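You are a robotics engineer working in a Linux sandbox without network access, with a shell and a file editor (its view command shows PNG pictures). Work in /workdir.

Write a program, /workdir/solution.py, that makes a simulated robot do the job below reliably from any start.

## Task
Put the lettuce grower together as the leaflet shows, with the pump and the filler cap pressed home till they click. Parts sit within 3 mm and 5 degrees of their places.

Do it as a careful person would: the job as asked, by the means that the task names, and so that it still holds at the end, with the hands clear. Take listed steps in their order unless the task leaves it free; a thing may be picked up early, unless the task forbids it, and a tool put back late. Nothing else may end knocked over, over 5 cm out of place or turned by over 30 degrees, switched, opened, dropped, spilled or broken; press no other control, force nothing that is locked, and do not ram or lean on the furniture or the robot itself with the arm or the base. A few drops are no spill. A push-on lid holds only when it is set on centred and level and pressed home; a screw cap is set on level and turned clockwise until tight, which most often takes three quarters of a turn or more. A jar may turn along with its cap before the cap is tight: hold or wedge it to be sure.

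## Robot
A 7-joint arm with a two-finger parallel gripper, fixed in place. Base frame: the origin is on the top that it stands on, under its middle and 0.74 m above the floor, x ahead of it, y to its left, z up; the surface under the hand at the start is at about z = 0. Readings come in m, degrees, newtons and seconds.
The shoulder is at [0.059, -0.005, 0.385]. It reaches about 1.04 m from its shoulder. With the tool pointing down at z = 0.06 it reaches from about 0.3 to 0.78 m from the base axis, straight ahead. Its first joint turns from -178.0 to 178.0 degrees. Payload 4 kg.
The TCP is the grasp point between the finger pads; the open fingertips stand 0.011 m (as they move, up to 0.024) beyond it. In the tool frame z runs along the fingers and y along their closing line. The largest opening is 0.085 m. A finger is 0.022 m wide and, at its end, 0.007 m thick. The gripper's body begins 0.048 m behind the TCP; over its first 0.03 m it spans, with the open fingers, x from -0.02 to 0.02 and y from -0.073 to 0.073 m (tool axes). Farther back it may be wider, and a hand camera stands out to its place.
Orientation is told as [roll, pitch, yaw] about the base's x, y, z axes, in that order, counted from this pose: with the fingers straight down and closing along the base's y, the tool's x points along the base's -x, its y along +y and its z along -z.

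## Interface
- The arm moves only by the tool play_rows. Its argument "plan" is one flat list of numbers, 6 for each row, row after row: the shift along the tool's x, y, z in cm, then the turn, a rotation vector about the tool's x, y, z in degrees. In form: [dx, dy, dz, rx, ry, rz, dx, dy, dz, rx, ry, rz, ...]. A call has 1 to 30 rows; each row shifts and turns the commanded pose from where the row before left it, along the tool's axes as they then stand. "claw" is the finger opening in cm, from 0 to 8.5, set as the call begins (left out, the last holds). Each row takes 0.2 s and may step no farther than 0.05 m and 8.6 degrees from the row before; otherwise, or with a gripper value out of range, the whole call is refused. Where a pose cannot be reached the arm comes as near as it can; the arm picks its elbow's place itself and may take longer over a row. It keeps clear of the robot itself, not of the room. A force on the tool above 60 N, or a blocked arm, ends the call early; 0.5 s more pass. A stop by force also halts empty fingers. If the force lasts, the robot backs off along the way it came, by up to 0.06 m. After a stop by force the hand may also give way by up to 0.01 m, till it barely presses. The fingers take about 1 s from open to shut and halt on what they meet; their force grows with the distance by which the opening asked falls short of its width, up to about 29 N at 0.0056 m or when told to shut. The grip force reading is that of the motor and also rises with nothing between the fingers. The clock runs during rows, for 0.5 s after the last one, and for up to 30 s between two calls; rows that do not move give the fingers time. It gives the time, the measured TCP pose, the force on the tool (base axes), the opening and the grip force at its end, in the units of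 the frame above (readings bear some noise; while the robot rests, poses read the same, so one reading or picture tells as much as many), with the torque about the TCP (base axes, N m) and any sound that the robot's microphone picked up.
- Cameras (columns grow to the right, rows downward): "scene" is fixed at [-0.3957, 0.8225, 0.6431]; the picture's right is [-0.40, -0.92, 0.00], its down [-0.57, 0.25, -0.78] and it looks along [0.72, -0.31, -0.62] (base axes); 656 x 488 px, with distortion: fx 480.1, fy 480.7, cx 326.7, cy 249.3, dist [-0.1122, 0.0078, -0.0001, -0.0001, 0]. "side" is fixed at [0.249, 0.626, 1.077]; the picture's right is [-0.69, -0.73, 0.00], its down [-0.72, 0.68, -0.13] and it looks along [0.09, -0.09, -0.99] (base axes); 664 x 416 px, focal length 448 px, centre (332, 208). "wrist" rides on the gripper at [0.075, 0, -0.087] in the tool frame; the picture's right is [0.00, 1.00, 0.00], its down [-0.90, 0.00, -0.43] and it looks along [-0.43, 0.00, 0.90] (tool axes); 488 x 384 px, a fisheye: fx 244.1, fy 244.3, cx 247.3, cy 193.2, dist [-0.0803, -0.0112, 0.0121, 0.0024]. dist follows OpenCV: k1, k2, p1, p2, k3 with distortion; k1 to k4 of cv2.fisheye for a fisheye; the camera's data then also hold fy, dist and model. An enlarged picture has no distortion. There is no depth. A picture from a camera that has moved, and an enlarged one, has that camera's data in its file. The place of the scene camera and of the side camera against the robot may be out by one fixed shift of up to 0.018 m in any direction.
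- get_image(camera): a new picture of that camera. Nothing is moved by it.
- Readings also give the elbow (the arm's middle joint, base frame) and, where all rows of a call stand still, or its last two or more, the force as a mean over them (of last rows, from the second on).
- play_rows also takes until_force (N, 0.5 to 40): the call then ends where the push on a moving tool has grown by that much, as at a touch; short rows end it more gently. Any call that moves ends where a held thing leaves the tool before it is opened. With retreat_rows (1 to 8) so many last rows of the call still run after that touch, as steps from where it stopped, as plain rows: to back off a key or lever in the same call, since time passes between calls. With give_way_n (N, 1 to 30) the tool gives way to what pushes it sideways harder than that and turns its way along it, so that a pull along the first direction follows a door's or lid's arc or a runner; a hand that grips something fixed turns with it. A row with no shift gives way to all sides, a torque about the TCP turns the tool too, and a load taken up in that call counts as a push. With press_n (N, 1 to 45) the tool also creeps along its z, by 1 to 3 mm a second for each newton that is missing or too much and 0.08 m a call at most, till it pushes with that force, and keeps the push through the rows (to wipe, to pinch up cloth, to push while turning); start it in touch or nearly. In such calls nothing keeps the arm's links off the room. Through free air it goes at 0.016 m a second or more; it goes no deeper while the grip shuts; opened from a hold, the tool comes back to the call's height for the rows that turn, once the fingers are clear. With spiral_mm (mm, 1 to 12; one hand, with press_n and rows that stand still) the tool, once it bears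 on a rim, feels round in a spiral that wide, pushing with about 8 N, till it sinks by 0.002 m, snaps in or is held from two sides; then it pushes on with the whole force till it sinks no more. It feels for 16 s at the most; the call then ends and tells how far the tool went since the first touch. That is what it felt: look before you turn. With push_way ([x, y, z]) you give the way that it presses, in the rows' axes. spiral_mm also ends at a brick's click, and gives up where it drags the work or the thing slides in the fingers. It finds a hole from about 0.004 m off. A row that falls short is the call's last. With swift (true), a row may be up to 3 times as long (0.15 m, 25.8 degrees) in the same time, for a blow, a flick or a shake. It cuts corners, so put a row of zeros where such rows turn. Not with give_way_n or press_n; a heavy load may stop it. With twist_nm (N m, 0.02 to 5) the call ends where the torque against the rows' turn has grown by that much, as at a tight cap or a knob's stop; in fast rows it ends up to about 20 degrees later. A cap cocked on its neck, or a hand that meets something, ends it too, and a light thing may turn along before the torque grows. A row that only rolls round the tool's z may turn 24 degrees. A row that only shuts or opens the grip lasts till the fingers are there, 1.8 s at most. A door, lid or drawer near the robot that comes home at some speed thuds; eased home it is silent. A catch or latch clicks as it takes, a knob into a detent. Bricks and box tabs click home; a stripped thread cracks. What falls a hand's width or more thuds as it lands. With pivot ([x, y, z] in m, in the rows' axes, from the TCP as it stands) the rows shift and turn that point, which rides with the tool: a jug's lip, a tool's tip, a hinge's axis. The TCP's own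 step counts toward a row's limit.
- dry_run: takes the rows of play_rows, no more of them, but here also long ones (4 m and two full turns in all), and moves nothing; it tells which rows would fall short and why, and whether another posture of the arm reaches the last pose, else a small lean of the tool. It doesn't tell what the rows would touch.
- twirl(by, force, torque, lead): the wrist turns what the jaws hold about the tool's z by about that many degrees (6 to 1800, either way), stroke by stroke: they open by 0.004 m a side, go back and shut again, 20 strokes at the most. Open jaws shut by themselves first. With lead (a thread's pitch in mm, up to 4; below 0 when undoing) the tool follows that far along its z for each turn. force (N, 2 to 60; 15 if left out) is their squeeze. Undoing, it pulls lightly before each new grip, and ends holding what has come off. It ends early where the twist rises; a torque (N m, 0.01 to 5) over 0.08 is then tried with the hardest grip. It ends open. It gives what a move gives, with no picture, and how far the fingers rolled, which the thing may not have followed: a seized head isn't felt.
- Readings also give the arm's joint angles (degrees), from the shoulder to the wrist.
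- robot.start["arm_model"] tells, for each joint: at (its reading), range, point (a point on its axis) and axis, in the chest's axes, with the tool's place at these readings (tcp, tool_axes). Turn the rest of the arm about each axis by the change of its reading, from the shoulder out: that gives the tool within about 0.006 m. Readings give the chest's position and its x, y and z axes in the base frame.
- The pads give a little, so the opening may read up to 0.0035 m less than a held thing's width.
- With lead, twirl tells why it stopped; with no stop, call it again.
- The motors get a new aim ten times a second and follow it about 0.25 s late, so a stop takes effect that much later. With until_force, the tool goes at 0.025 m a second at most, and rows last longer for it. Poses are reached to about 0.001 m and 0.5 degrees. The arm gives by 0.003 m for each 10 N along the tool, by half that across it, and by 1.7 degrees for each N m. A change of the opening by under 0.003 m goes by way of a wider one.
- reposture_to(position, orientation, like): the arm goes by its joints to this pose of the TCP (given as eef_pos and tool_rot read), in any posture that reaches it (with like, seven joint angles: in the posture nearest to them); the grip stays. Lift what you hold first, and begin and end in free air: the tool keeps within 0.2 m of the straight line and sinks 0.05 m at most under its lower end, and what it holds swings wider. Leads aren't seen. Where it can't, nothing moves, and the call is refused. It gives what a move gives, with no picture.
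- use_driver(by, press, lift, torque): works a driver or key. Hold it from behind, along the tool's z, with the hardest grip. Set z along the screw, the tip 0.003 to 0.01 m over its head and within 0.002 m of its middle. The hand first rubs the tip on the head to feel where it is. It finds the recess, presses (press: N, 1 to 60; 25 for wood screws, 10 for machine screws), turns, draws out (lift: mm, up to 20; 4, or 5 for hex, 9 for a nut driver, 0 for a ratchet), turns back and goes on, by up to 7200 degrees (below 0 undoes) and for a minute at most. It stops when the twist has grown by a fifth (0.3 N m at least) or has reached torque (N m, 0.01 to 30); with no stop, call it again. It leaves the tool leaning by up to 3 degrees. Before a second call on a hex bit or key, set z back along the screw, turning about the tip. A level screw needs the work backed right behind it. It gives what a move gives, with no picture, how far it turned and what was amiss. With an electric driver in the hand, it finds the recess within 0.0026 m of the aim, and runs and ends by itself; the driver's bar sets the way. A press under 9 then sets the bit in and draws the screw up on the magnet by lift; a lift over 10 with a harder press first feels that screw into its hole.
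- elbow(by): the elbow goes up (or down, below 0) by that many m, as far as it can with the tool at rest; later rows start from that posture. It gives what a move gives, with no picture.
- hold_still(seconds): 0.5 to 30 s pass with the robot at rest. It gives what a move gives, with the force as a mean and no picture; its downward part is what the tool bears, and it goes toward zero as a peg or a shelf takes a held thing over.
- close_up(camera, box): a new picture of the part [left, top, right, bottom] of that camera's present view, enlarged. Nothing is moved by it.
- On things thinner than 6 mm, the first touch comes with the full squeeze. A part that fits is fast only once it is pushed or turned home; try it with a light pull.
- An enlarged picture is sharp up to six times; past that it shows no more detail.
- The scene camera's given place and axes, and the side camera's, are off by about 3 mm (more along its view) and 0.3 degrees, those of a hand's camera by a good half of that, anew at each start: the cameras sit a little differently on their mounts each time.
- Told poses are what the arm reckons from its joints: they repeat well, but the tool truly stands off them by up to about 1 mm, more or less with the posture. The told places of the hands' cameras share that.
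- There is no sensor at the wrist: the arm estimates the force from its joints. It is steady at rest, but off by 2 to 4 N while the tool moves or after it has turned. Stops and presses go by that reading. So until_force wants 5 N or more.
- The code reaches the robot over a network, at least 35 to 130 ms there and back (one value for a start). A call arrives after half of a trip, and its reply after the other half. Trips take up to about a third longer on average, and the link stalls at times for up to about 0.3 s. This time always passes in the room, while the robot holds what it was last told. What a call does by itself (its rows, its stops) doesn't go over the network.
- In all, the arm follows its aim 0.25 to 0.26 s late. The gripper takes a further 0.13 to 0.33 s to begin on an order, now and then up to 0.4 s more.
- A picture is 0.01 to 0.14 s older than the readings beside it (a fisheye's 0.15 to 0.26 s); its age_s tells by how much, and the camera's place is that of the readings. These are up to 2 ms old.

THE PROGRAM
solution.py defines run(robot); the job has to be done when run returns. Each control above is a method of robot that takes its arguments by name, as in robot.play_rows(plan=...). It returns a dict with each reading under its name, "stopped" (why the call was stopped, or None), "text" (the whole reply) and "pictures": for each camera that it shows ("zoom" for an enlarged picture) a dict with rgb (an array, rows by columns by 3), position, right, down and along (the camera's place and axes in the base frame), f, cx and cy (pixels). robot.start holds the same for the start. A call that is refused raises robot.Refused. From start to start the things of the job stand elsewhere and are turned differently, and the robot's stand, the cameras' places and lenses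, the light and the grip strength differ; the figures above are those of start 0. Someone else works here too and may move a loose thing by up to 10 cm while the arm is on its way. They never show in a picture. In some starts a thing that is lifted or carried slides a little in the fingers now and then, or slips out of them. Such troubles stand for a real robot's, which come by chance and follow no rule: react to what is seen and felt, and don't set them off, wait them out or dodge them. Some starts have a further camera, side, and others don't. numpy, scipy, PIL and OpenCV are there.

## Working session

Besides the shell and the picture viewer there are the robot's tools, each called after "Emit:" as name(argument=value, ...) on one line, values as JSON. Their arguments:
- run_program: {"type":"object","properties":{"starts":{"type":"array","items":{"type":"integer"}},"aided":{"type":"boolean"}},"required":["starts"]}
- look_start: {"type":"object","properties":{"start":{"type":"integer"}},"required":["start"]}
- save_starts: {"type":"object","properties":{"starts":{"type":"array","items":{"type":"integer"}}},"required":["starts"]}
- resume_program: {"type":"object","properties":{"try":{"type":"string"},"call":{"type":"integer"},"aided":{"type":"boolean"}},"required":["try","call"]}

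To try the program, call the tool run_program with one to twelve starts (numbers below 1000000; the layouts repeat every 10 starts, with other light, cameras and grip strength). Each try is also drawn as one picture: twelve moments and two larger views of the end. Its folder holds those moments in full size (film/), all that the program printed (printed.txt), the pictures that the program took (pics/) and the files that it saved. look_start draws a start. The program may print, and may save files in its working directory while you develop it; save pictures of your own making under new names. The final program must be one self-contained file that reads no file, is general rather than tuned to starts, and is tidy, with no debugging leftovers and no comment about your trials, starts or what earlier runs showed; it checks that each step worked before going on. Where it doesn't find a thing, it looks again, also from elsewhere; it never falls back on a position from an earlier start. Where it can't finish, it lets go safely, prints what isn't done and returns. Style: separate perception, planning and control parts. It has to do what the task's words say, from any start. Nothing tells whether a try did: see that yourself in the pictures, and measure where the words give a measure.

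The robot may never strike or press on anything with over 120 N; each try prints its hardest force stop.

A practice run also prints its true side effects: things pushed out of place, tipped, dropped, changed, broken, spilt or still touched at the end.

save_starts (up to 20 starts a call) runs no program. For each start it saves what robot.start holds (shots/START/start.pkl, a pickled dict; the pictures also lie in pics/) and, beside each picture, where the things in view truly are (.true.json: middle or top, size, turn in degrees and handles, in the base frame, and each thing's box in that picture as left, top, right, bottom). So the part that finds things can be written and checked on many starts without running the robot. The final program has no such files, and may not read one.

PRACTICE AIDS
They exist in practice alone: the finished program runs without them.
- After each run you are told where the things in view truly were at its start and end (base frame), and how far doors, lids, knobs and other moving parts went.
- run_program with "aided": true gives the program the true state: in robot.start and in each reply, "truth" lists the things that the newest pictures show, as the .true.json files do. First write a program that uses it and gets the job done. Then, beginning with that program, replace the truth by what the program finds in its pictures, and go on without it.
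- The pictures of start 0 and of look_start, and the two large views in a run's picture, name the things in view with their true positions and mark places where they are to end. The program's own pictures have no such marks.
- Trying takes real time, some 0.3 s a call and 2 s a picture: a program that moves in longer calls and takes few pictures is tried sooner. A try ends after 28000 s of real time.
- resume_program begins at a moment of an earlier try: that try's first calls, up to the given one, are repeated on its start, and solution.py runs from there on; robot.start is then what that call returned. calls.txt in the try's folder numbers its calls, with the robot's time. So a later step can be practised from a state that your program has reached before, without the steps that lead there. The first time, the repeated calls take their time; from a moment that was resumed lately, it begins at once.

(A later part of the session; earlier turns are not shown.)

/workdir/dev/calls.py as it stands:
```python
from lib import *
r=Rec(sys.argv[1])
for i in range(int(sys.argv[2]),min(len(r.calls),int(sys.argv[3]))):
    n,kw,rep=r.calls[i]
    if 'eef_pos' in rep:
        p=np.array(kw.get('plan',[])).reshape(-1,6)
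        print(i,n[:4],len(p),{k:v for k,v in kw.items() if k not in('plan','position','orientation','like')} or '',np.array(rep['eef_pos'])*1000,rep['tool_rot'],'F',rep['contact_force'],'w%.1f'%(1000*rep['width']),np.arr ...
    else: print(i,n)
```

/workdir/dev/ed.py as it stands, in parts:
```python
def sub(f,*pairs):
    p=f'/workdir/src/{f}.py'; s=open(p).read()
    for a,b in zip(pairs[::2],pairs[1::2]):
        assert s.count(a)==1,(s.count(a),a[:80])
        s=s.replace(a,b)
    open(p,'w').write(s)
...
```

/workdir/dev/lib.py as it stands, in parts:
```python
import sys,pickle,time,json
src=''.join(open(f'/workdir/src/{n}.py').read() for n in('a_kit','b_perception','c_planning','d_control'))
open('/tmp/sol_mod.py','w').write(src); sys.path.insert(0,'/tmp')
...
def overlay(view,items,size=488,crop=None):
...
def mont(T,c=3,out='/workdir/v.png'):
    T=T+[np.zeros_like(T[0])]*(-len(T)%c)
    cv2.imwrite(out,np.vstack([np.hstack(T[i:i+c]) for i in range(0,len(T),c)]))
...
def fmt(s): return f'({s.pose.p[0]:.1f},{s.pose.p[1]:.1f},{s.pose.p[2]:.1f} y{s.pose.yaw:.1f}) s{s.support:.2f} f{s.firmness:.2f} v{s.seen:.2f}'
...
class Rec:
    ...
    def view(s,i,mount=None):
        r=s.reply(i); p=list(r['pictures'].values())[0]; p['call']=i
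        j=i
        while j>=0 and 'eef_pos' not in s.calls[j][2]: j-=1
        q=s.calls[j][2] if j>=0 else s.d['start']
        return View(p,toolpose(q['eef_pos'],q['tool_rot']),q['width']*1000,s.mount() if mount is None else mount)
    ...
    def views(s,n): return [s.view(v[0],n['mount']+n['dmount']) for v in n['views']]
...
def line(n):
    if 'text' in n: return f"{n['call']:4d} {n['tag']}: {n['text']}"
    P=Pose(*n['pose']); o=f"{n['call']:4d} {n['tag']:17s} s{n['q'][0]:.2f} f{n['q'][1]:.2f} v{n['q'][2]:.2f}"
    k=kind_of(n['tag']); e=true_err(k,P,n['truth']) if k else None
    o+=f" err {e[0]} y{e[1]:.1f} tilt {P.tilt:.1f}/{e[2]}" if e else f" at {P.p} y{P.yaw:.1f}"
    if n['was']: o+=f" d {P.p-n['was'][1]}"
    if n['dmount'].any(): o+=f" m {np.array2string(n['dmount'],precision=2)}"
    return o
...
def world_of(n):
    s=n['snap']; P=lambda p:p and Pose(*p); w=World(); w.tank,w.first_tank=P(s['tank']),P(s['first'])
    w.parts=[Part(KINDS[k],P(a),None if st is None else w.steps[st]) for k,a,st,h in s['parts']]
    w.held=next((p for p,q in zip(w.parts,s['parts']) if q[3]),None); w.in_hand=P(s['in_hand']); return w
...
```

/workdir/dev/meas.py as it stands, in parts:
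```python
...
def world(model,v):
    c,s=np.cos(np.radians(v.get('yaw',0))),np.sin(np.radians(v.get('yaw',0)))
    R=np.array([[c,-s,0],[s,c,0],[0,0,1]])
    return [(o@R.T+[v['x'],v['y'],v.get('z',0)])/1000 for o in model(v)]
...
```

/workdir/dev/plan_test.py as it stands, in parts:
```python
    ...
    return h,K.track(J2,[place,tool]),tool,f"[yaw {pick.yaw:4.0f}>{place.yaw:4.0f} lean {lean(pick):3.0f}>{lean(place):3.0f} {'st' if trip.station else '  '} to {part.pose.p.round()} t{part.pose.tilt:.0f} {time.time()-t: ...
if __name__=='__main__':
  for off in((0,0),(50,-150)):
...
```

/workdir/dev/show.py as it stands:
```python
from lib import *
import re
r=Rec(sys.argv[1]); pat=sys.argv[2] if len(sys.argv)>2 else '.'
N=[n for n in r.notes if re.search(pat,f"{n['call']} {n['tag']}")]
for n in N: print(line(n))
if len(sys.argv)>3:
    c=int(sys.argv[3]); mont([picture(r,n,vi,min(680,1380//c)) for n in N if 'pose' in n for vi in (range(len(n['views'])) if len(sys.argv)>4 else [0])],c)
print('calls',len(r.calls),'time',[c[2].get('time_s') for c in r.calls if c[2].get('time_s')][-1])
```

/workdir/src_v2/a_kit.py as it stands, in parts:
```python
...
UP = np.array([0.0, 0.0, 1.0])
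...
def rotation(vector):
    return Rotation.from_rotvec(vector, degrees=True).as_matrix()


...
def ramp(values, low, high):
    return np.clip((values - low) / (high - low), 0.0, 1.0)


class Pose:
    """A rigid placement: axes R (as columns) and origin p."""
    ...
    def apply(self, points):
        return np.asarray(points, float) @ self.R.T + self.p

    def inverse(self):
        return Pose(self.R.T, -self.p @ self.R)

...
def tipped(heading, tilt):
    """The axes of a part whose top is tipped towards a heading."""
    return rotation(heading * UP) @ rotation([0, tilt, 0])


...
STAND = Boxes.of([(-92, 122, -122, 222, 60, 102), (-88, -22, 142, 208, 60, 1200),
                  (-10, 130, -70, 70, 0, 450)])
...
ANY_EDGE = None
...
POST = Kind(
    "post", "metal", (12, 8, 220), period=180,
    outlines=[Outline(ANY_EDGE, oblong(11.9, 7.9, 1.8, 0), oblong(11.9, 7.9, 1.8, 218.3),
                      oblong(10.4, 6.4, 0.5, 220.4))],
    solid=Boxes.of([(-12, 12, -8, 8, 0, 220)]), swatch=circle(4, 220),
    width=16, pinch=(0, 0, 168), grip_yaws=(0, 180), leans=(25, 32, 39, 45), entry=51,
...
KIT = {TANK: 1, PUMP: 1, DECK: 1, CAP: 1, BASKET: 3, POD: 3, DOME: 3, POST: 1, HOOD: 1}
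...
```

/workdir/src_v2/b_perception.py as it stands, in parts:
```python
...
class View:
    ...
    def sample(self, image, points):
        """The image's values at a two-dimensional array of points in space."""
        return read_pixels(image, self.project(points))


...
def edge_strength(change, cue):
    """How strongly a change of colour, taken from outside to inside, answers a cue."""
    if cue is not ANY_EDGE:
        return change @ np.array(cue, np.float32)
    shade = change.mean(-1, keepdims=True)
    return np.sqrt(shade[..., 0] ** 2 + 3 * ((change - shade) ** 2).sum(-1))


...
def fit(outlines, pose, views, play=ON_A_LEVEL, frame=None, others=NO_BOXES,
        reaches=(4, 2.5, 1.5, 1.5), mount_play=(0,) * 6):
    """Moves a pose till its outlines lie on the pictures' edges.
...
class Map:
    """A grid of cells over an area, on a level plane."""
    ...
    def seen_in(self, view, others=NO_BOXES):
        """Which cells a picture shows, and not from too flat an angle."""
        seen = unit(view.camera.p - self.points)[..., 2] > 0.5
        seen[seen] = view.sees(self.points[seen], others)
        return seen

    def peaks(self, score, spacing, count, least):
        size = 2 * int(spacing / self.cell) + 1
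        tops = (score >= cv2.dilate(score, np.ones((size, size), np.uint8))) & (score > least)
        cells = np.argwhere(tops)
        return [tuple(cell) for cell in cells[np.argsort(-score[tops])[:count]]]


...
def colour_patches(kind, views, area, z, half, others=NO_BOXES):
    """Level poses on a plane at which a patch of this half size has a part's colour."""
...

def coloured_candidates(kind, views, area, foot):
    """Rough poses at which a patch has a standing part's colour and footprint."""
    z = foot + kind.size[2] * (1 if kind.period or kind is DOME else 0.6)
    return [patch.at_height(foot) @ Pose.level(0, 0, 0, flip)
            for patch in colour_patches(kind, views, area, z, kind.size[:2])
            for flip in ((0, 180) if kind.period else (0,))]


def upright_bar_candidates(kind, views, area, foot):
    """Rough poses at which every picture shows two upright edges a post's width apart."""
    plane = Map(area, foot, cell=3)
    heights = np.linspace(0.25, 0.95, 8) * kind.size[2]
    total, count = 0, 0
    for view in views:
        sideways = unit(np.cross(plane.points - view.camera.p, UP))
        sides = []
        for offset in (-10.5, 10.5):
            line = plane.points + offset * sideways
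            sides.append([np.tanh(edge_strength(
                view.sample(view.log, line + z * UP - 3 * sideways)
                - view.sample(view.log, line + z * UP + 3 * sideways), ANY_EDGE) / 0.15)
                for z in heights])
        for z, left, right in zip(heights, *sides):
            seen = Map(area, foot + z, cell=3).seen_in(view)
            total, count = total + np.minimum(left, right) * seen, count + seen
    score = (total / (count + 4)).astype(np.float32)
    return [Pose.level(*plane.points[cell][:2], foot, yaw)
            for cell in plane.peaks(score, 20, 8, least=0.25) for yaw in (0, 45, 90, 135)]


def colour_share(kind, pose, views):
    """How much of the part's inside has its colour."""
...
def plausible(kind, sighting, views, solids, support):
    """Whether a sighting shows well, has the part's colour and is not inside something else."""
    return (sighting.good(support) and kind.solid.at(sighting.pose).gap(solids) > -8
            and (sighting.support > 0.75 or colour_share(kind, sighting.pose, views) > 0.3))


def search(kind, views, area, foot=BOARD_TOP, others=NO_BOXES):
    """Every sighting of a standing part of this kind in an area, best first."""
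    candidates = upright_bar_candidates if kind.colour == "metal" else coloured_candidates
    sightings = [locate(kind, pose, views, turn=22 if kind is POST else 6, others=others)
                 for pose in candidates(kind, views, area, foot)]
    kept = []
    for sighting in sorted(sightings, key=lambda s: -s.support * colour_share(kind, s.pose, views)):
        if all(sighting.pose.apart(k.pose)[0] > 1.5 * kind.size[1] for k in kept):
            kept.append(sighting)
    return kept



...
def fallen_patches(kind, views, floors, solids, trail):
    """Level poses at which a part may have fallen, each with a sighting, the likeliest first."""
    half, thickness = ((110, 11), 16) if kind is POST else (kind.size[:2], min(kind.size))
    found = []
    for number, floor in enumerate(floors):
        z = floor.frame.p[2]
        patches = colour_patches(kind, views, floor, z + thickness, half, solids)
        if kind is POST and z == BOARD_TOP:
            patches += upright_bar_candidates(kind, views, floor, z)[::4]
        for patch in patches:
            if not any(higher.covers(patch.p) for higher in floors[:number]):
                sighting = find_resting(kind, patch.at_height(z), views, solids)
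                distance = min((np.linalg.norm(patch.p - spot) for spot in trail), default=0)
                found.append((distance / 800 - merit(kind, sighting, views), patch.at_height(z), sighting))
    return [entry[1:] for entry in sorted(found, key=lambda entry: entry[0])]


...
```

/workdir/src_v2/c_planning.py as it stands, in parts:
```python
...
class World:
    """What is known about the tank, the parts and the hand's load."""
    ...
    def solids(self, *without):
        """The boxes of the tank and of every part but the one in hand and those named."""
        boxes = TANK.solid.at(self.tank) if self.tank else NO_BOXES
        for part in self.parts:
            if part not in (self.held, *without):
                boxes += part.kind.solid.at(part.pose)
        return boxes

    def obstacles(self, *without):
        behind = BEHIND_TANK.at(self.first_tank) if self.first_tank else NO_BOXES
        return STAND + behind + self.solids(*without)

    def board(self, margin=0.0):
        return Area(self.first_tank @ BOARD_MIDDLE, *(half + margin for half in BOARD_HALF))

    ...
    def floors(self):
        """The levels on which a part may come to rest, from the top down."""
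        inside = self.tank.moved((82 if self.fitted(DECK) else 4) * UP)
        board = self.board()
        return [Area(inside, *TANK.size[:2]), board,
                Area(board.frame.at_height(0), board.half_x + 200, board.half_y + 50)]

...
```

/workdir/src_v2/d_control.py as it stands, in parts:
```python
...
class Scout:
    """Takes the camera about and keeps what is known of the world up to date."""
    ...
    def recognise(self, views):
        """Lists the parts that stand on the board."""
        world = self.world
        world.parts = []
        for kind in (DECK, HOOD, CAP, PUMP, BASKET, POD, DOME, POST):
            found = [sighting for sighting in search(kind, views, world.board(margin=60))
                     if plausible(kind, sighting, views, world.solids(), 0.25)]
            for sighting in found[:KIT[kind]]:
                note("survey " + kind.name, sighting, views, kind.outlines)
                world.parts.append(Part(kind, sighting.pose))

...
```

```bash
cd /workdir/dev; python3 show.py 031_start41 'post|mishap|event|calib' | head -70; cat t_plan.py; python3 calls.py 031_start41 255 342 j | cut -c1-220 | grep -v get_image | head -70
```

```text
   9 survey post       s0.74 f0.65 v0.31 err [-830.5 -277.2    0. ] y32.2 tilt 0.0/0
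  17 calibrate         s0.93 f0.88 v0.99 at [371.7 258.9  12. ] y180.0 m [ 0.07  1.03 -0.84 -0.    0.   -0.  ]
  17 survey post       s0.70 f0.57 v0.30 err [-830.4 -278.9    0. ] y30.2 tilt 0.0/0
  37 event: play_rows heard=snap stopped=stopped in row 15: the force on the tool changed by as much as was asked; the commanded pose now lies on the row's line, w=0.0395 at=[0.2729, 0.2588, 0.0625]
  87 event: play_rows heard=snap stopped=stopped in row 15: the force on the tool changed by as much as was asked; the commanded pose now lies on the row's line, w=0.0348 at=[0.2654, 0.2571, 0.1203]
 266 mishap: no grip on the post is free and within reach
 277 guess post        s0.46 f0.33 v0.84 err [-793.  -247.7    0. ] y13.2 tilt 0.0/0
 286 found post        s0.48 f0.37 v0.89 err [-806.8 -238.3    0. ] y36.5 tilt 0.0/0
 286 guess post        s0.45 f0.33 v0.82 err [-790.5 -248.8    0. ] y26.2 tilt 0.0/0
 290 found post        s0.48 f0.23 v0.81 err [-793.3 -213.5    0. ] y-16.5 tilt 0.0/0
 290 guess post        s0.50 f0.34 v0.57 err [-621.8 -224.4 -102. ] y46.2 tilt 90.0/0
 294 found post        s0.44 f0.06 v0.89 err [-583.8 -244.2  -76.3] y-5.2 tilt 77.0/0
 294 mishap: no grip on the post is free and within reach
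 298 mishap: the arm finds no way to change its posture
 306 guess post        s0.54 f0.46 v0.37 err [-757.5 -229.1 -102. ] y-34.4 tilt 90.0/0
 306 mishap: the arm finds no way to change its posture
 312 mishap: the arm finds no way to change its posture
 316 mishap: the arm finds no way to change its posture
 324 guess post        s0.55 f0.50 v0.88 err [-679.7 -217.6  -98. ] y0.4 tilt 90.0/0
 324 mishap: the arm finds no way to change its posture
calls 326 time 571.2
from lib import *
r=Rec(sys.argv[1]); n=[n for n in r.notes if n['call']>=int(sys.argv[2])][0]; print(line(n))
w=world_of(n); kind=KINDS[sys.argv[3]]; K=Kinematics(r.d['start'])
q=[c[2] for c in r.calls[:n['call']] if 'eef_pos' in c[2]][-1]; tool=toolpose(q['eef_pos'],q['tool_rot']); J=np.array(q['joint angles'])
part=max(w.loose(kind),key=lambda p:p.pose.tilt); L=w.tank.inverse()@part.pose; print('local',L.apply(kind.middle),L.R[:,2])
obs=w.obstacles(part)+BOARD.at(w.first_tank)
for name,G in (('side',side_grips(part)),('lift',lifting_grips(part))):
    R=sorted([(room_for(kind,part.pose,g,10,obs),round(g.width),round((part.pose@g.pose).tilt)) for g in G],reverse=True); print(name,len(R),[(round(float(a),1),b,c) for a,b,c in R[:5]])
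t=time.time(); p=plan_fetch(K,w,part,w.seat_of(w.open_steps()[0]),J,tool,85); print(p and (p[0].fits,p[0].pick.p,p[0].pick.tilt,p[0].grip.width,p[0].rest.p,p[0].rest.tilt),time.time()-t)
255 play 1 {'claw': 0.0} [621.6 403.7  48.3] [0.1, 0.1, -0.4] F [-0.8, 1.4, 2.3] w47.6 [ 26  79 -34  39  36  69 131]  
256 play 18  [467.2 259.1 161.6] [0.0, 0.1, -0.5] F [-1.3, 1.2, 1.4] w47.6 [  9  47 -38  97  36  49 117]  
258 close_up
259 play 3  [470.7 257.2 157.1] [0.1, 2.3, 0.5] F [-0.1, 0.0, 1.5] w47.6 [  8  49 -39  94  35  51 120]  
260 play 3  [469.7 257.6 156.6] [0.1, 2.3, 0.0] F [-0.4, -0.4, 1.1] w47.6 [  8  49 -38  94  35  51 120]  
261 play 3  [469.7 257.7 156.6] [0.1, 2.3, 0.0] F [-0.6, -0.5, 1.1] w47.6 [  8  49 -38  94  35  51 120]  
262 play 16 {'until_force': 7} [470.  257.3 133.5] [0.1, 2.0, 0.0] F [0.3, 2.0, -0.4] w47.6 [  9  51 -37  95  37  48 118]  stopped in row 15: the force on the tool chan
263 play 1 {'claw': 5.5600000000000005} [470.2 257.4 133.3] [0.1, 2.8, 0.0] F [0.7, 1.7, -0.6] w55.1 [  9  51 -37  95  36  49 119]  
264 play 4  [470.7 257.1 193.7] [0.2, 2.8, 0.0] F [1.0, 1.3, -0.2] w55.1 [  7  46 -41  92  32  56 122]  
268 play 6  [469.8 257.  349.9] [0.2, 2.8, 0.0] F [-0.8, 1.5, -0.3] w55.1 [  4  36 -48  79  24  78 128]  
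269 repo 0  [-298.5  303.1  349.7] [0.1, -0.4, -17.3] F [0.8, 2.1, -1.5] w55.1 [155  25  23  86 -10  71  32]  
270 play 1  [-298.5  303.2  349.6] [0.1, -0.4, -17.3] F [0.6, 2.2, -1.3] w55.1 [155  25  23  86 -10  71  32]  
271 play 5  [-284.2  290.5  350.2] [-0.1, 0.3, -17.8] F [1.1, 2.8, -0.4] w55.1 [157  23  25  90 -10  69  32]  
273 repo 0  [-384.3  152.7  350.1] [0.2, -0.1, 57.3] F [0.1, 0.5, 0.7] w55.1 [161  24   1  86   0  70  76]  
274 play 1  [-384.3  152.7  350.1] [0.2, -0.1, 57.2] F [-0.2, -0.1, 0.8] w55.1 [161  24   1  86   0  70  76]  
275 play 12  [-176.8   81.9  350.1] [-0.3, 0.1, 57.2] F [-1.5, 0.2, 0.0] w55.1 [149  -3 -10 121  -1  63  78]  
277 repo 0  [-224.8  348.6  350. ] [-0.1, 0.3, 66.6] F [-1.7, 0.3, -0.2] w55.1 [ 90  39 -69  88  36  79  85]  
278 play 1  [-224.8  348.5  349.9] [-0.1, 0.3, 66.6] F [-1.7, 0.2, -0.3] w55.1 [ 90  39 -69  88  36  79  85]  
279 play 5  [-225.   347.8  316.9] [0.1, -0.4, 67.1] F [-0.3, -0.2, 1.3] w55.1 [ 90  40 -68  92  39  74  83]  
281 play 3  [-224.6  348.1  350.3] [0.1, -0.4, 67.1] F [-0.9, 1.3, -0.2] w55.1 [ 90  38 -69  88  37  78  85]  
282 repo 0  [-209.4  360.6  350. ] [-0.1, 0.0, -53.4] F [0.4, 1.5, -1.3] w55.1 [ 88  38 -67  88  35  78 -32]  
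283 play 1  [-209.4  360.7  350. ] [-0.1, 0.0, -53.3] F [0.4, 1.5, -1.2] w55.1 [ 88  38 -67  88  35  78 -32]  
284 play 5  [-209.1  360.3  317.1] [-0.1, 0.0, -53.3] F [1.0, 1.8, -0.1] w55.1 [ 88  39 -65  92  37  73 -33]  
286 play 30  [-173.   288.1  317. ] [0.1, -0.2, 66.2] F [-0.5, 2.4, 1.3] w55.1 [ 79  54 -99 106  54  87  60]  
288 play 17  [-207.   363.   316.8] [0.1, -0.2, -53.8] F [2.3, 0.5, -0.5] w55.1 [ 88  40 -65  92  37  74 -33]  
290 play 17  [131.5 240.2 189.8] [-0.1, 0.0, 12.7] F [-0.9, -0.1, 0.4] w55.1 [ 20  54 -88 137  65  63  42]  
292 play 17  [134.9 239.4 189.7] [0.0, 0.0, -107.1] F [1.0, 1.4, -1.6] w55.1 [ 26  32 -63 138  50  38 -55]  
296 play 21  [-201.3  366.9  349.6] [0.1, 0.1, -31.5] F [1.5, 0.2, 0.1] w55.1 [ 84  42 -76  88  42  82 -14]  
300 play 5  [-199.9  366.8  350.5] [0.1, 0.1, -31.6] F [0.2, 0.0, 0.1] w55.1 [ 84  42 -76  88  41  82 -14]  
302 repo 0  [-292.   280.1  350.2] [0.1, 0.0, -13.9] F [0.7, -0.3, -1.1] w55.1 [158  23  24  90  -9  69  34]  
303 play 1  [-292.   280.   350.2] [0.1, 0.0, -13.9] F [0.4, -0.4, -1.1] w55.1 [158  23  24  90  -9  69  34]  
304 play 3  [-292.1  280.1  349.4] [0.1, 0.0, -14.4] F [0.0, -0.7, -1.5] w55.1 [158  23  24  90 -10  69  33]  
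308 repo 0  [-200.4  366.9  349.5] [0.0, -0.2, -31.5] F [1.5, 0.9, 0.0] w55.1 [ 86  38 -68  88  36  78  -9]  
309 play 1  [-200.4  366.9  349.5] [0.0, -0.2, -31.5] F [1.5, 0.8, 0.1] w55.1 [ 86  38 -68  88  36  78  -9]  
310 play 3  [-200.4  367.   350.9] [0.2, 0.2, -31.5] F [0.7, 0.2, 0.4] w55.1 [ 86  38 -68  88  36  78  -9]  
314 play 3  [-200.4  366.8  349.4] [-0.2, 0.1, -31.4] F [1.7, 1.8, 0.6] w55.1 [ 86  38 -68  88  36  78  -9]  
318 play 5  [-200.3  366.9  350.6] [-0.2, 0.1, -31.4] F [1.8, 1.4, 0.4] w55.1 [ 86  38 -68  88  36  78  -9]  
320 repo 0  [-292.2  280.2  350.1] [0.1, -0.1, -14.2] F [0.3, 1.0, -0.6] w55.1 [159  23  25  90 -10  69  34]  
321 play 1  [-292.1  280.1  350.3] [0.1, 0.0, -14.2] F [0.1, 1.2, -0.7] w55.1 [159  23  25  90 -10  69  34]  
322 play 3  [-292.1  279.9  349.1] [0.1, 0.0, -14.2] F [0.1, 1.2, -0.4] w55.1 [158  23  25  90 -10  69  34]  
```

```bash
cd /workdir/dev; cat > t_post.py <<'E'
from lib import *
r=Rec(sys.argv[1]); n=[n for n in r.notes if n['tag']=='survey post'][-1]; w=world_of(n); V=r.views(n)
F=search(POST,V,w.board(margin=60))
for s in F: print(fmt(s), (w.first_tank.inverse()@s.pose).p)
mont([overlay(v,[(POST.outlines,s.pose) for s in F[:3]],640)[:510] for v in V],2)
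E
python3 t_post.py 031_start41; ls ../runs | tr '\n' ' '
```

```text
(-93.4,124.1,12.0 y30.2) s0.70 f0.57 v0.30 [465.  134.9  -0. ]
(736.5,404.1,12.0 y-0.4) s0.68 f0.51 v0.77 [-364.7 -145.3   -0. ]
(-86.3,140.4,12.0 y93.7) s0.61 f0.44 v0.34 [458.  118.5  -0. ]
(-75.5,170.6,12.0 y58.0) s0.50 f0.38 v0.38 [447.2  88.4  -0. ]
(-67.7,186.2,12.0 y74.3) s0.49 f0.21 v0.42 [439.4  72.8  -0. ]
(725.7,293.8,12.0 y27.7) s0.41 f0.27 v0.94 [-354.  -35.   -0.]
(725.9,221.7,12.0 y105.2) s0.38 f0.31 v0.79 [-354.2   37.1   -0. ]
(850.1,124.4,12.0 y18.2) s0.36 f0.37 v0.78 [-478.4  134.3   -0. ]
(643.2,221.6,12.0 y149.5) s0.35 f0.33 v0.70 [-271.5   37.2   -0. ]
(238.2,184.1,12.0 y145.2) s0.34 f0.27 v0.53 [133.5  74.8  -0. ]
(217.3,185.1,12.0 y68.9) s0.18 f0.15 v0.51 [154.4  73.8  -0. ]
002_start5 003_start0 003_start5 004_start0 005_start0 006_start0 007_start0 008_start0 009_start0 010_start0 011_start0 012_start0 013_start0 014_start0 015_start0 015_start1 016_start20 016_start21 016_start22 016_start23 017_start20 018_start20 019_start20 019_start21 019_start24 020_start21 020_start24 020_start25 020_start29 021_start21 021_start25 021_start26 021_start27 021_start28 021_start30 022_start21 023_start21 024_start22 025_start21 025_start22 026_start21 026_start22 027_start31 027_start32 028_start31 028_start32 029_start31 029_start32 029_start33 030_start34 030_start39 030_start40 031_start41 031_start42 031_start43 031_start49 
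```

View /workdir/v.png

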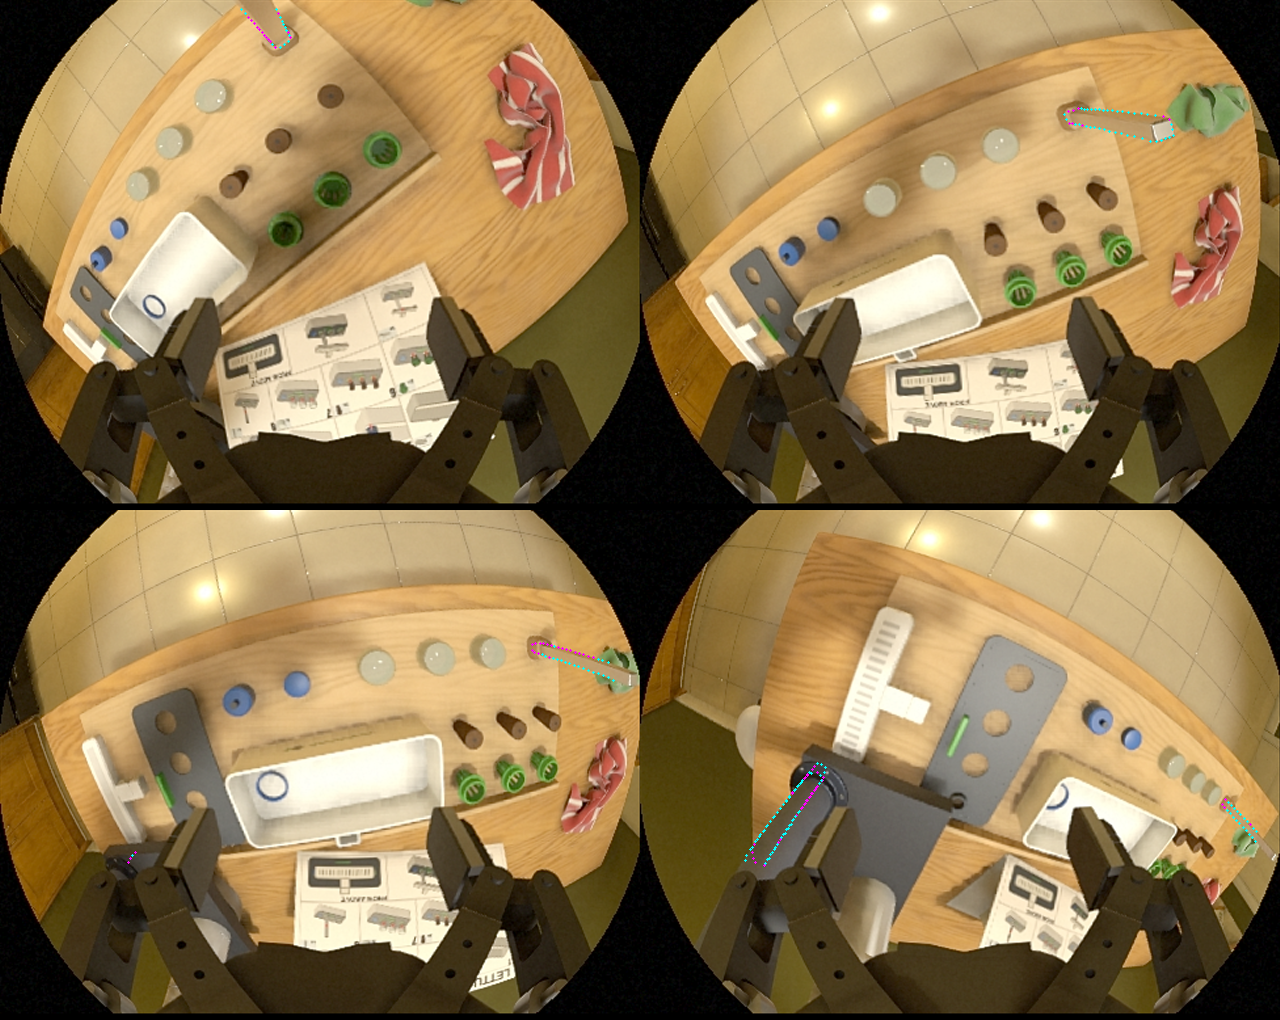

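```bash
cd /workdir/dev; cat > t_survey.py <<'E'
from lib import *
import glob,os
from multiprocessing import Pool
PL={'deck':[(234,-40)],'hood':[(415,-45)],'pump':[(105,-140)],'filler cap':[(25,-140)],'basket':[(-200,55),(-280,55),(-360,55)],'pod':[(-195,-35),(-275,-35),(-355,-35)],'dome':[(-80,-145),(-165,-145),(-250,-145)],'post':[(-365,-145)]}
def one(run):
    r=Rec(run); N=[n for n in r.notes if n['tag'].startswith('survey')]
    if not N: return ''
    n=N[-1]; w=world_of(n); V=r.views(n); o=run
    if w.first_tank is None: return ''
    sc=Scout.__new__(Scout); sc.world=w; notes=[]
    orig=S.search; allf={}
    def spy(kind,*a,**k):
        F=orig(kind,*a,**k); allf[kind]=F; return F
    S.search=spy; sc.recognise(V); S.search=orig
    for k,F in allf.items():
        true=lambda s: min(np.hypot(*((w.first_tank.inverse()@s.pose).p[:2]-p)) for p in PL[k.name])<12
        got=[p for p in w.parts if p.kind is k]; ok=sum(true(p) for p in got)==KIT[k]
        T=[s for s in F if true(s)]; X=[s for s in F if not true(s) and plausible(k,s,V,STAND+w.solids(*got),0.25)]
        o+=f" {k.name[:4]}{'' if ok else '!!!'} {min([s.support for s in T],default=0):.2f}/{max([s.support for s in X],default=0):.2f}"
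    return o
runs=[os.path.basename(os.path.dirname(p)) for p in sorted(glob.glob('/workdir/runs/*/rec.pkl'))]
runs=[r for r in runs if r[:3]>=sys.argv[1]]
seen={}
for r in runs: seen[r.split('_')[1]]=r
with Pool(os.cpu_count()) as p:
    for o in p.map(one,list(seen.values())): print(o)
E
nproc; time python3 t_survey.py 019
```

```text
2multiprocessing.pool.RemoteTraceback: 
"""
Traceback (most recent call last):
  File "/workdir/dev/t_survey.py", line 8, in one
    n=N[-1]; w=world_of(n); V=r.views(n); o=run
               ~~~~~~~~^^^
  File "/workdir/dev/lib.py", line 69, in world_of
    s=n['snap']; P=lambda p:p and Pose(*p); w=World(); w.tank,w.first_tank=P(s['tank']),P(s['first'])
                                                                                          ~^^^^^^^^^
KeyError: 'first'
"""

The above exception was the direct cause of the following exception:

Traceback (most recent call last):
  File "/workdir/dev/t_survey.py", line 26, in <module>
    for o in p.map(one,list(seen.values())): print(o)
             ~~~~~^^^^^^^^^^^^^^^^^^^^^^^^^
KeyError: 'first'

real	0m58.353s
user	1m47.800s
sys	0m2.133s
```

```bash
cd /workdir/dev; sed -i "s/P(s\['first'\])/P(s.get('first',s['tank']))/" lib.py; time python3 t_survey.py 019
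```

```text
multiprocessing.pool.RemoteTraceback: 
"""
Traceback (most recent call last):
  File "/workdir/dev/t_survey.py", line 8, in one
    n=N[-1]; w=world_of(n); V=r.views(n); o=run
               ~~~~~~~~^^^
  File "/workdir/dev/lib.py", line 70, in world_of
    w.parts=[Part(KINDS[k],P(a),None if st is None else w.steps[st]) for k,a,st,h in s['parts']]
                                                                         ^^^^^^^^
ValueError: too many values to unpack (expected 4)
"""

The above exception was the direct cause of the following exception:

Traceback (most recent call last):
  File "/workdir/dev/t_survey.py", line 26, in <module>
    for o in p.map(one,list(seen.values())): print(o)
             ~~~~~^^^^^^^^^^^^^^^^^^^^^^^^^
ValueError: too many values to unpack (expected 4)

real	0m51.155s
user	1m34.498s
sys	0m1.042s
```

```bash
cd /workdir/dev; sed -i "s/for k,a,st,h in s\['parts'\]/for k,a,st,*h in s['parts']/" lib.py; export OMP_NUM_THREADS=1; time python3 t_survey.py 019
```

```text
multiprocessing.pool.RemoteTraceback: 
"""
Traceback (most recent call last):
  File "/workdir/dev/t_survey.py", line 8, in one
    n=N[-1]; w=world_of(n); V=r.views(n); o=run
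               ~~~~~~~~^^^
  File "/workdir/dev/lib.py", line 70, in world_of
    w.parts=[Part(KINDS[k],P(a),None if st is None else w.steps[st]) for k,a,st,*h in s['parts']]
                                                        ~~~~~~~^^^^
TypeError: list indices must be integers or slices, not tuple
"""

The above exception was the direct cause of the following exception:

Traceback (most recent call last):
  File "/workdir/dev/t_survey.py", line 26, in <module>
    for o in p.map(one,list(seen.values())): print(o)
             ~~~~~^^^^^^^^^^^^^^^^^^^^^^^^^
TypeError: list indices must be integers or slices, not tuple

real	1m6.474s
user	2m2.007s
sys	0m1.932s
```

```bash
cd /workdir/dev; cat ed.py; python3 - <<'E'
from ed import *
sub('d_control','''            found = [sighting for sighting in search(kind, views, world.board(margin=60))
                     if plausible(kind, sighting, views, world.solids(), 0.25)]''','''            found = [sighting for sighting in search(kind, views, world.board(margin=40), others=STAND)
                     if plausible(kind, sighting, views, world.obstacles(), 0.25)]''')
sub('b_perception','''def upright_bar_candidates(kind, views, area, foot):''','''def upright_bar_candidates(kind, views, area, foot, others):''',
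'''            seen = Map(area, foot + z, cell=3).seen_in(view)
''','''            seen = Map(area, foot + z, cell=3).seen_in(view, others)
''',
'''def coloured_candidates(kind, views, area, foot):''','''def coloured_candidates(kind, views, area, foot, others):''',
'''colour_patches(kind, views, area, z, kind.size[:2])
''','''colour_patches(kind, views, area, z, kind.size[:2], others)
''',
'''candidates(kind, views, area, foot)]''','''candidates(kind, views, area, foot, others)]''',
'''upright_bar_candidates(kind, views, floor, z)[::4]''','''upright_bar_candidates(kind, views, floor, z, solids)[::4]''',
'''    for sighting in sorted(sightings, key=lambda s: -s.support * colour_share(kind, s.pose, views)):
''','''    for sighting in sorted(sightings, reverse=True, key=lambda s: (
            s.support * ramp(s.seen, -0.3, 0.6) * colour_share(kind, s.pose, views))):
''')
E
sed -i "s/n=N\[-1\]; w=world_of(n);/n=N[-1]; w=World(); w.tank=w.first_tank=Pose(*n['snap']['tank']);/" t_survey.py
export OMP_NUM_THREADS=1; time python3 t_survey.py 019
```

```text
def sub(f,*pairs):
    p=f'/workdir/src/{f}.py'; s=open(p).read()
    for a,b in zip(pairs[::2],pairs[1::2]):
        assert s.count(a)==1,(s.count(a),a[:80])
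        s=s.replace(a,b)
    open(p,'w').write(s)
def block(f,start,end,new):
    p=f'/workdir/src/{f}.py'; s=open(p).read(); assert s.count(start)==1,(s.count(start),start)
    i=s.index(start); j=s.index(end,i+len(start)) if end else len(s)
    open(p,'w').write(s[:i]+new+s[j:])
019_start20 deck 0.75/0.30 hood 0.62/0.27 fill 0.93/0.00 pump 0.92/0.00 bask 0.76/0.00 pod 0.89/0.00 dome 0.54/0.32 post 0.69/0.54
026_start21 deck 0.86/0.00 hood 0.68/0.00 fill 0.92/0.00 pump 0.95/0.32 bask 0.81/0.00 pod 0.88/0.00 dome 0.55/0.00 post 0.70/0.40
020_start24 deck 0.84/0.00 hood 0.61/0.00 fill 0.92/0.00 pump 0.94/0.00 bask 0.68/0.00 pod 0.88/0.00 dome 0.48/0.00 post 0.64/0.39
021_start25 deck!!! 0.00/0.00 hood 0.70/0.26 fill!!! 0.00/0.00 pump!!! 0.00/0.00 bask!!! 0.00/0.00 pod!!! 0.00/0.47 dome!!! 0.00/0.45 post!!! 0.00/0.71
020_start29 deck!!! 0.00/0.00 hood 0.58/0.25 fill!!! 0.00/0.00 pump!!! 0.00/0.00 bask!!! 0.00/0.00 pod!!! 0.00/0.30 dome 0.51/0.29 post 0.71/0.69
021_start26 deck 0.88/0.00 hood 0.71/0.00 fill 0.93/0.00 pump 0.98/0.00 bask 0.73/0.00 pod 0.88/0.00 dome 0.47/0.29 post 0.67/0.31
021_start27 deck 0.63/0.00 hood 0.48/0.00 fill 0.77/0.28 pump 0.72/0.00 bask 0.76/0.00 pod 0.74/0.00 dome 0.41/0.00 post 0.67/0.38
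021_start28 deck 0.63/0.00 hood 0.49/0.00 fill 0.70/0.00 pump 0.66/0.00 bask 0.61/0.00 pod 0.65/0.00 dome 0.39/0.31 post 0.64/0.35
021_start30 deck 0.28/0.00 hood 0.31/0.00 fill 0.51/0.00 pump 0.46/0.00 bask 0.57/0.00 pod 0.61/0.00 dome 0.39/0.00 post!!! 0.00/0.67
026_start22 deck 0.72/0.00 hood 0.54/0.00 fill 0.89/0.00 pump 0.83/0.00 bask 0.73/0.00 pod 0.86/0.28 dome 0.47/0.34 post 0.75/0.54
029_start31 deck 0.80/0.00 hood 0.51/0.00 fill 0.93/0.00 pump 0.93/0.00 bask 0.75/0.00 pod 0.88/0.00 dome 0.50/0.00 post 0.74/0.33
029_start32 deck 0.77/0.27 hood 0.54/0.00 fill 0.95/0.00 pump 0.93/0.00 bask 0.73/0.00 pod 0.85/0.00 dome 0.56/0.33 post 0.70/0.58
029_start33 deck 0.84/0.00 hood 0.58/0.00 fill 0.92/0.00 pump 0.92/0.00 bask 0.81/0.00 pod 0.89/0.00 dome 0.46/0.26 post 0.68/0.37
030_start34 deck 0.72/0.00 hood 0.49/0.00 fill 0.84/0.00 pump 0.82/0.00 bask 0.73/0.00 pod 0.79/0.00 dome 0.55/0.00 post 0.69/0.33
030_start39 deck 0.79/0.00 hood 0.69/0.00 fill 0.94/0.00 pump 0.99/0.00 bask 0.86/0.00 pod 0.93/0.37 dome 0.60/0.00 post 0.73/0.53
030_start40 deck 0.75/0.29 hood 0.58/0.00 fill 0.92/0.00 pump 0.97/0.00 bask 0.86/0.00 pod 0.93/0.00 dome 0.58/0.00 post 0.74/0.55
031_start41 deck 0.88/0.00 hood 0.69/0.00 fill 0.93/0.00 pump 0.98/0.39 bask 0.79/0.00 pod 0.88/0.00 dome 0.48/0.25 post 0.67/0.36
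031_start42 deck 0.67/0.00 hood 0.56/0.00 fill 0.90/0.00 pump 0.86/0.00 bask 0.69/0.00 pod 0.79/0.00 dome 0.51/0.30 post 0.71/0.56
031_start43 deck 0.88/0.00 hood 0.70/0.00 fill 0.91/0.00 pump 0.94/0.39 bask 0.80/0.00 pod 0.89/0.00 dome 0.54/0.00 post 0.62/0.53
031_start49 deck 0.73/0.00 hood 0.59/0.00 fill 0.90/0.00 pump 0.93/0.00 bask 0.76/0.00 pod 0.90/0.00 dome 0.49/0.00 post 0.66/0.51
real	1m46.082s
user	3m17.126s
sys	0m3.565s
```

```bash
cd /workdir/dev; cat > t_post.py <<'E'
from lib import *
T=[]
for run in sys.argv[1:]:
    r=Rec(run); n=[n for n in r.notes if n['tag']=='survey post'][-1]; w=World(); w.tank=w.first_tank=Pose(*n['snap']['tank']); V=r.views(n)
    F=search(POST,V,w.board(margin=40),others=STAND)
    print(run,w.tank.p,round(w.tank.yaw,1))
    for s in F[:3]:
        per=[fit(POST.outlines,s.pose,[v],play=(.1,.1,0,0,0,0),others=STAND) for v in V]
        print('  ',fmt(s), (w.first_tank.inverse()@s.pose).p[:2],[f'{p.support:.2f}/{p.seen:.1f}' for p in per])
E
python3 t_post.py 021_start30 021_start25 029_start32 031_start42 031_start43 030_start39
```

```text
021_start30 [318.4 409.9  12. ] -179.9
   (696.3,554.6,12.0 y-1.7) s0.67 f0.36 v0.73 [-378.1 -144.2] ['0.46/0.3', '0.76/1.0', '0.68/0.9', '0.67/0.7']
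   (775.2,554.5,12.0 y-13.9) s0.62 f0.12 v0.51 [-457. -144.] ['0.00/0.0', '0.60/0.8', '0.53/0.7', '0.95/0.6']
   (602.1,444.0,12.0 y98.8) s0.40 f0.24 v0.79 [-283.8  -33.8] ['0.24/1.0', '0.42/1.0', '0.43/1.0', '1.00/0.1']
021_start25 [369.4 257.4  12. ] -179.8
   (734.1,403.5,12.0 y1.1) s0.69 f0.59 v0.77 [-365.3 -144.6] ['0.70/0.6', '0.75/1.0', '0.54/0.8', '0.82/0.6']
   (646.5,207.9,12.0 y55.6) s0.47 f0.20 v0.67 [-276.9   50.6] ['0.45/1.0', '0.52/0.5', '0.38/1.0', '0.75/0.1']
   (-45.5,235.1,12.0 y66.1) s0.46 f0.32 v0.46 [415.   20.6] ['0.00/0.0', '0.33/0.1', '0.41/0.5', '0.45/1.0']
029_start32 [322.5 407.   12. ] 179.9
   (687.6,551.7,12.0 y1.4) s0.70 f0.60 v0.75 [-364.8 -145.4] ['0.50/0.3', '0.71/1.0', '0.62/0.9', '0.86/0.8']
   (770.9,550.4,12.0 y157.1) s0.58 f0.13 v0.52 [-448.1 -144.2] ['0.00/0.0', '0.68/0.8', '0.53/0.7', '0.55/0.7']
   (789.2,550.6,12.0 y93.7) s0.57 f0.15 v0.49 [-466.5 -144.5] ['0.00/0.0', '0.61/0.7', '0.53/0.7', '0.50/0.6']
031_start42 [321.6 408.   12. ] 179.9
   (687.2,552.6,12.0 y0.6) s0.71 f0.55 v0.77 [-365.3 -145.6] ['0.60/0.3', '0.74/1.0', '0.61/0.9', '0.82/0.8']
   (767.6,553.2,12.0 y155.7) s0.56 f0.19 v0.54 [-445.7 -146.4] ['0.00/0.0', '0.57/0.8', '0.48/0.7', '0.50/0.7']
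   (783.4,554.3,12.0 y33.6) s0.53 f0.10 v0.51 [-461.5 -147.5] ['0.00/0.0', '0.55/0.8', '0.58/0.7', '0.43/0.7']
031_start43 [371.1 257.7  12. ] 179.7
   (736.4,401.6,12.0 y0.9) s0.62 f0.56 v0.76 [-364.7 -145.6] ['0.63/0.6', '0.83/1.0', '0.51/0.7', '0.35/0.7']
   (761.6,394.5,12.0 y-6.0) s0.53 f0.40 v0.71 [-389.9 -138.6] ['0.45/0.5', '0.34/1.0', '0.82/0.7', '0.76/0.6']
   (647.1,203.2,12.0 y7.3) s0.45 f0.37 v0.64 [-276.3   53.3] ['0.54/1.0', '0.54/0.5', '0.28/1.0', '0.00/0.0']
030_start39 [322.2 408.1  12. ] 180.0
   (688.9,552.9,12.0 y0.8) s0.73 f0.43 v0.76 [-366.5 -145.1] ['0.40/0.3', '0.71/1.0', '0.67/0.9', '0.78/0.8']
   (761.0,553.1,12.0 y-15.3) s0.53 f0.15 v0.54 [-438.6 -145.4] ['0.00/0.0', '0.48/0.8', '0.62/0.7', '0.55/0.7']
   (788.0,551.7,12.0 y102.2) s0.51 f0.34 v0.49 [-465.7 -143.9] ['0.00/0.0', '0.50/0.7', '0.53/0.7', '0.30/0.6']
```

```bash
cd /workdir/dev; cat > t_look.py <<'E'
from lib import *
T=[]
for run in sys.argv[1:]:
    r=Rec(run); d=[n for n in r.notes if n['tag']=='dropped'][0]; print(run,line(d))
    n=[n for n in r.notes if n['tag']=='guess post'][0]
    print([ (t['centre'],t['tilt'],t['yaw']) for t in r.d['end'] if t['name']=='lamp post'])
    for v in r.views(n)[:2]: T.append(overlay(v,[],640)[:400])
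mont(T,2)
E
python3 t_look.py 030_start34 030_start39 030_start40
```

```text
030_start34  356 dropped: post row 10/26
[([0.581, 0.309, 0.122], 0, -171.0)]
030_start39  303 dropped: post row 2/14
[([0.791, 0.515, 0.028], 100, 70.0)]
030_start40  279 dropped: post row 18/27
[([0.369, 0.512, 0.083], 124, -63.0)]
```

View /workdir/v.png

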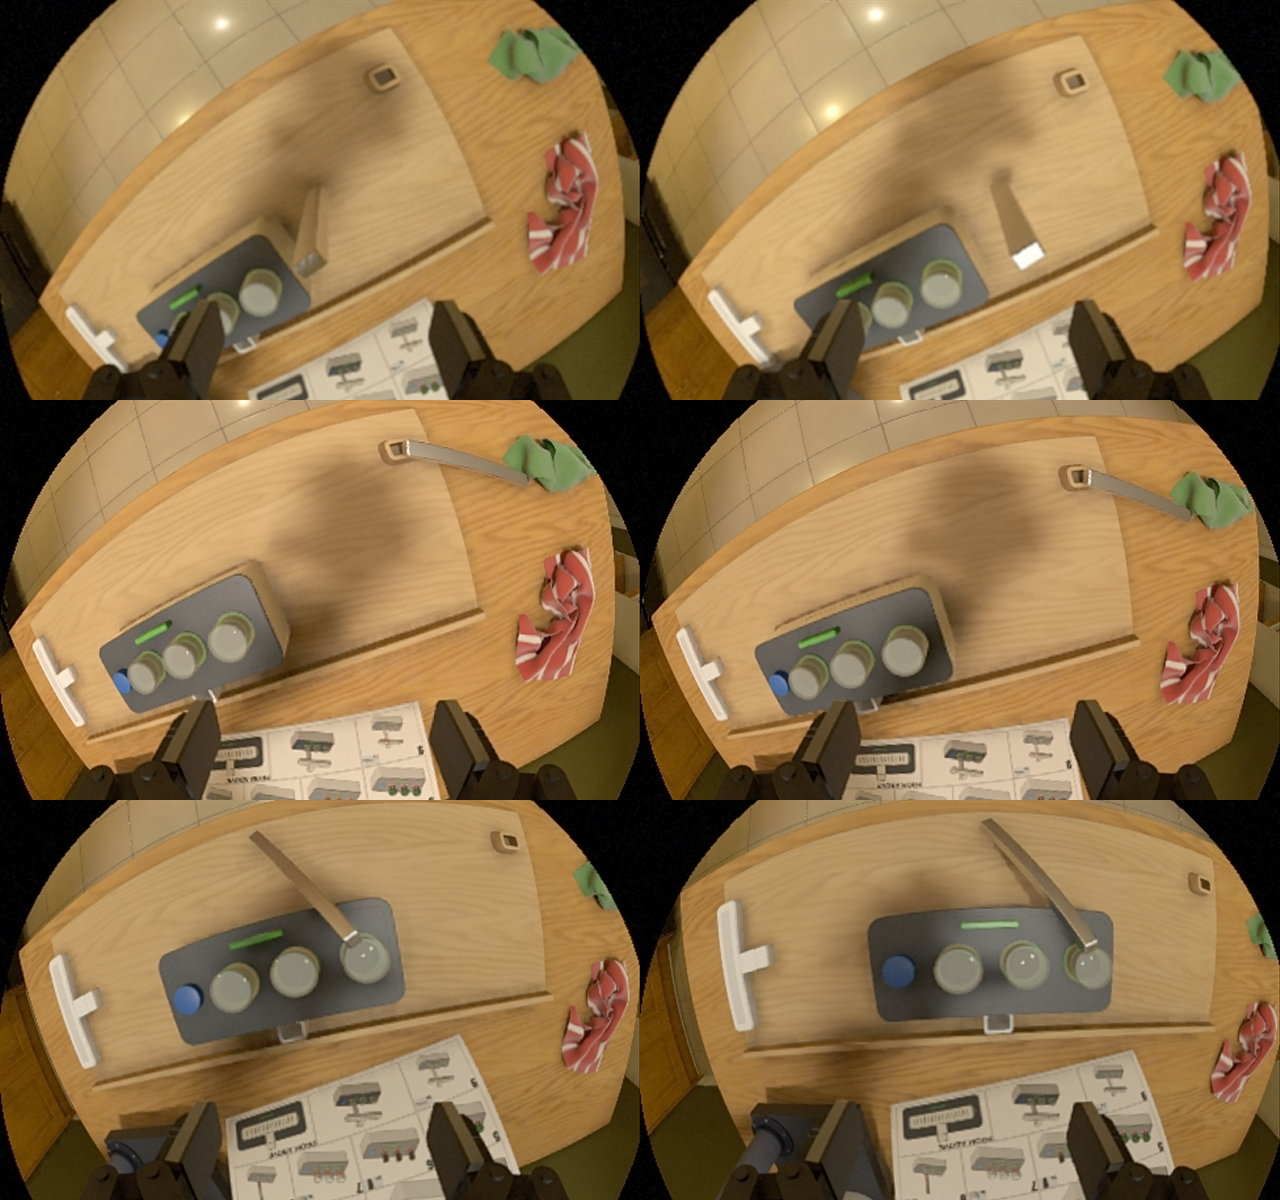

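```bash
cd /workdir/dev
cat > t_bar.py <<'E'
from lib import *
def shifted(image, dx, dy):
    return cv2.warpAffine(image, np.array([[1, 0, -dx], [0, 1, -dy]], float), image.shape[1::-1])

def bar_likeness(view, plane):
    picture, best = view.sample(view.log, plane.points), 0
    for angle in np.arange(0, 180, 22.5):
        across = rotation(angle * UP)[:2, 0] / plane.cell
        along = 5 * np.array([-across[1], across[0]])
        change = shifted(picture, *(3 * across)) - shifted(picture, *(-3 * across))
        change = (change + shifted(change, *along) + shifted(change, *-along)) / 3
        edges = np.tanh(edge_strength(change, ANY_EDGE) / 0.15)
        for half in (9, 13):
            best = np.maximum(best, np.minimum(shifted(edges, *(half * across)), shifted(edges, *(-half * across))))
    return best

def volume(views, area, others):
    V=[]
    for z in range(14,235,10):
        plane=Map(area,z,cell=3)
        coarse=Map(area,z,cell=6)
        seen=[coarse.seen_in(v,others) for v in views]
        like=[cv2.dilate(bar_likeness(v,plane),np.ones((2,2)))[::2,::2][:seen[0].shape[0],:seen[0].shape[1]] for v in views]
        logs=sum(np.log(l+0.1)*s for l,s in zip(like,seen)); n=sum(seen)
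        V.append(np.exp((logs+np.log(0.25)*0.5)/(n+0.5)))
    return np.array(V,np.float32)

def lines(V,area,count=12):
    pad=44; P=np.pad(V,((0,0),(pad,pad),(pad,pad)),constant_values=0.2); H,W=V.shape[1:]
    best=np.zeros((H,W),np.float32); arg=np.zeros((H,W),int); D=[]
    for tilt in range(0,91,3):
        for h in np.linspace(0,360,int(120*np.sin(np.radians(tilt)))+1,endpoint=False): D.append(tipped(h,tilt))
    for i,R in enumerate(D):
        off=np.rint(np.linspace(8,212,12)[:,None]*R[:,2]/(6,6,10)).astype(int)
        s=sum(P[k,pad+y:pad+y+H,pad+x:pad+x+W] for x,y,k in off)/12
        m=s>best; best[m]=s[m]; arg[m]=i
    plane=Map(area,14,cell=6)
    return [(best[c],Pose(area.frame.R@D[arg[c]],plane.points[c])) for c in plane.peaks(best,24,count,0.2)]

if __name__=='__main__':
  T=[]
  for run in sys.argv[1:]:
    r=Rec(run); n=[n for n in r.notes if n['tag']=='guess post'][0]; w=world_of(n); Vs=r.views(n)
    tr=[t for t in r.d['end'] if t['name']=='lamp post'][0]; print(run,tr['centre'],tr['tilt'])
    area=w.floors()[-1]; t=time.time()
    V=volume(Vs,area,w.obstacles()); t1=time.time(); L=lines(V,area); print(t1-t,time.time()-t1)
    for s,p in L[:6]: print(f'  {s:.2f}',p.apply(POST.middle),round(p.tilt))
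    T.append(cv2.resize((V.max(0)*255).astype(np.uint8),None,fx=4,fy=4))
  mont(T,1)
E
python3 t_bar.py 030_start34 030_start39 030_start40
```

```text
030_start34 [0.581, 0.309, 0.122] 0Traceback (most recent call last):
  File "/workdir/dev/t_bar.py", line 46, in <module>
    V=volume(Vs,area,w.obstacles()); t1=time.time(); L=lines(V,area); print(t1-t,time.time()-t1)
  File "/workdir/dev/t_bar.py", line 24, in volume
    logs=sum(np.log(l+0.1)*s for l,s in zip(like,seen)); n=sum(seen)
  File "/workdir/dev/t_bar.py", line 24, in <genexpr>
    logs=sum(np.log(l+0.1)*s for l,s in zip(like,seen)); n=sum(seen)
             ~~~~~~~~~~~~~^~
ValueError: operands could not be broadcast together with shapes (72,211) (73,211) 
```

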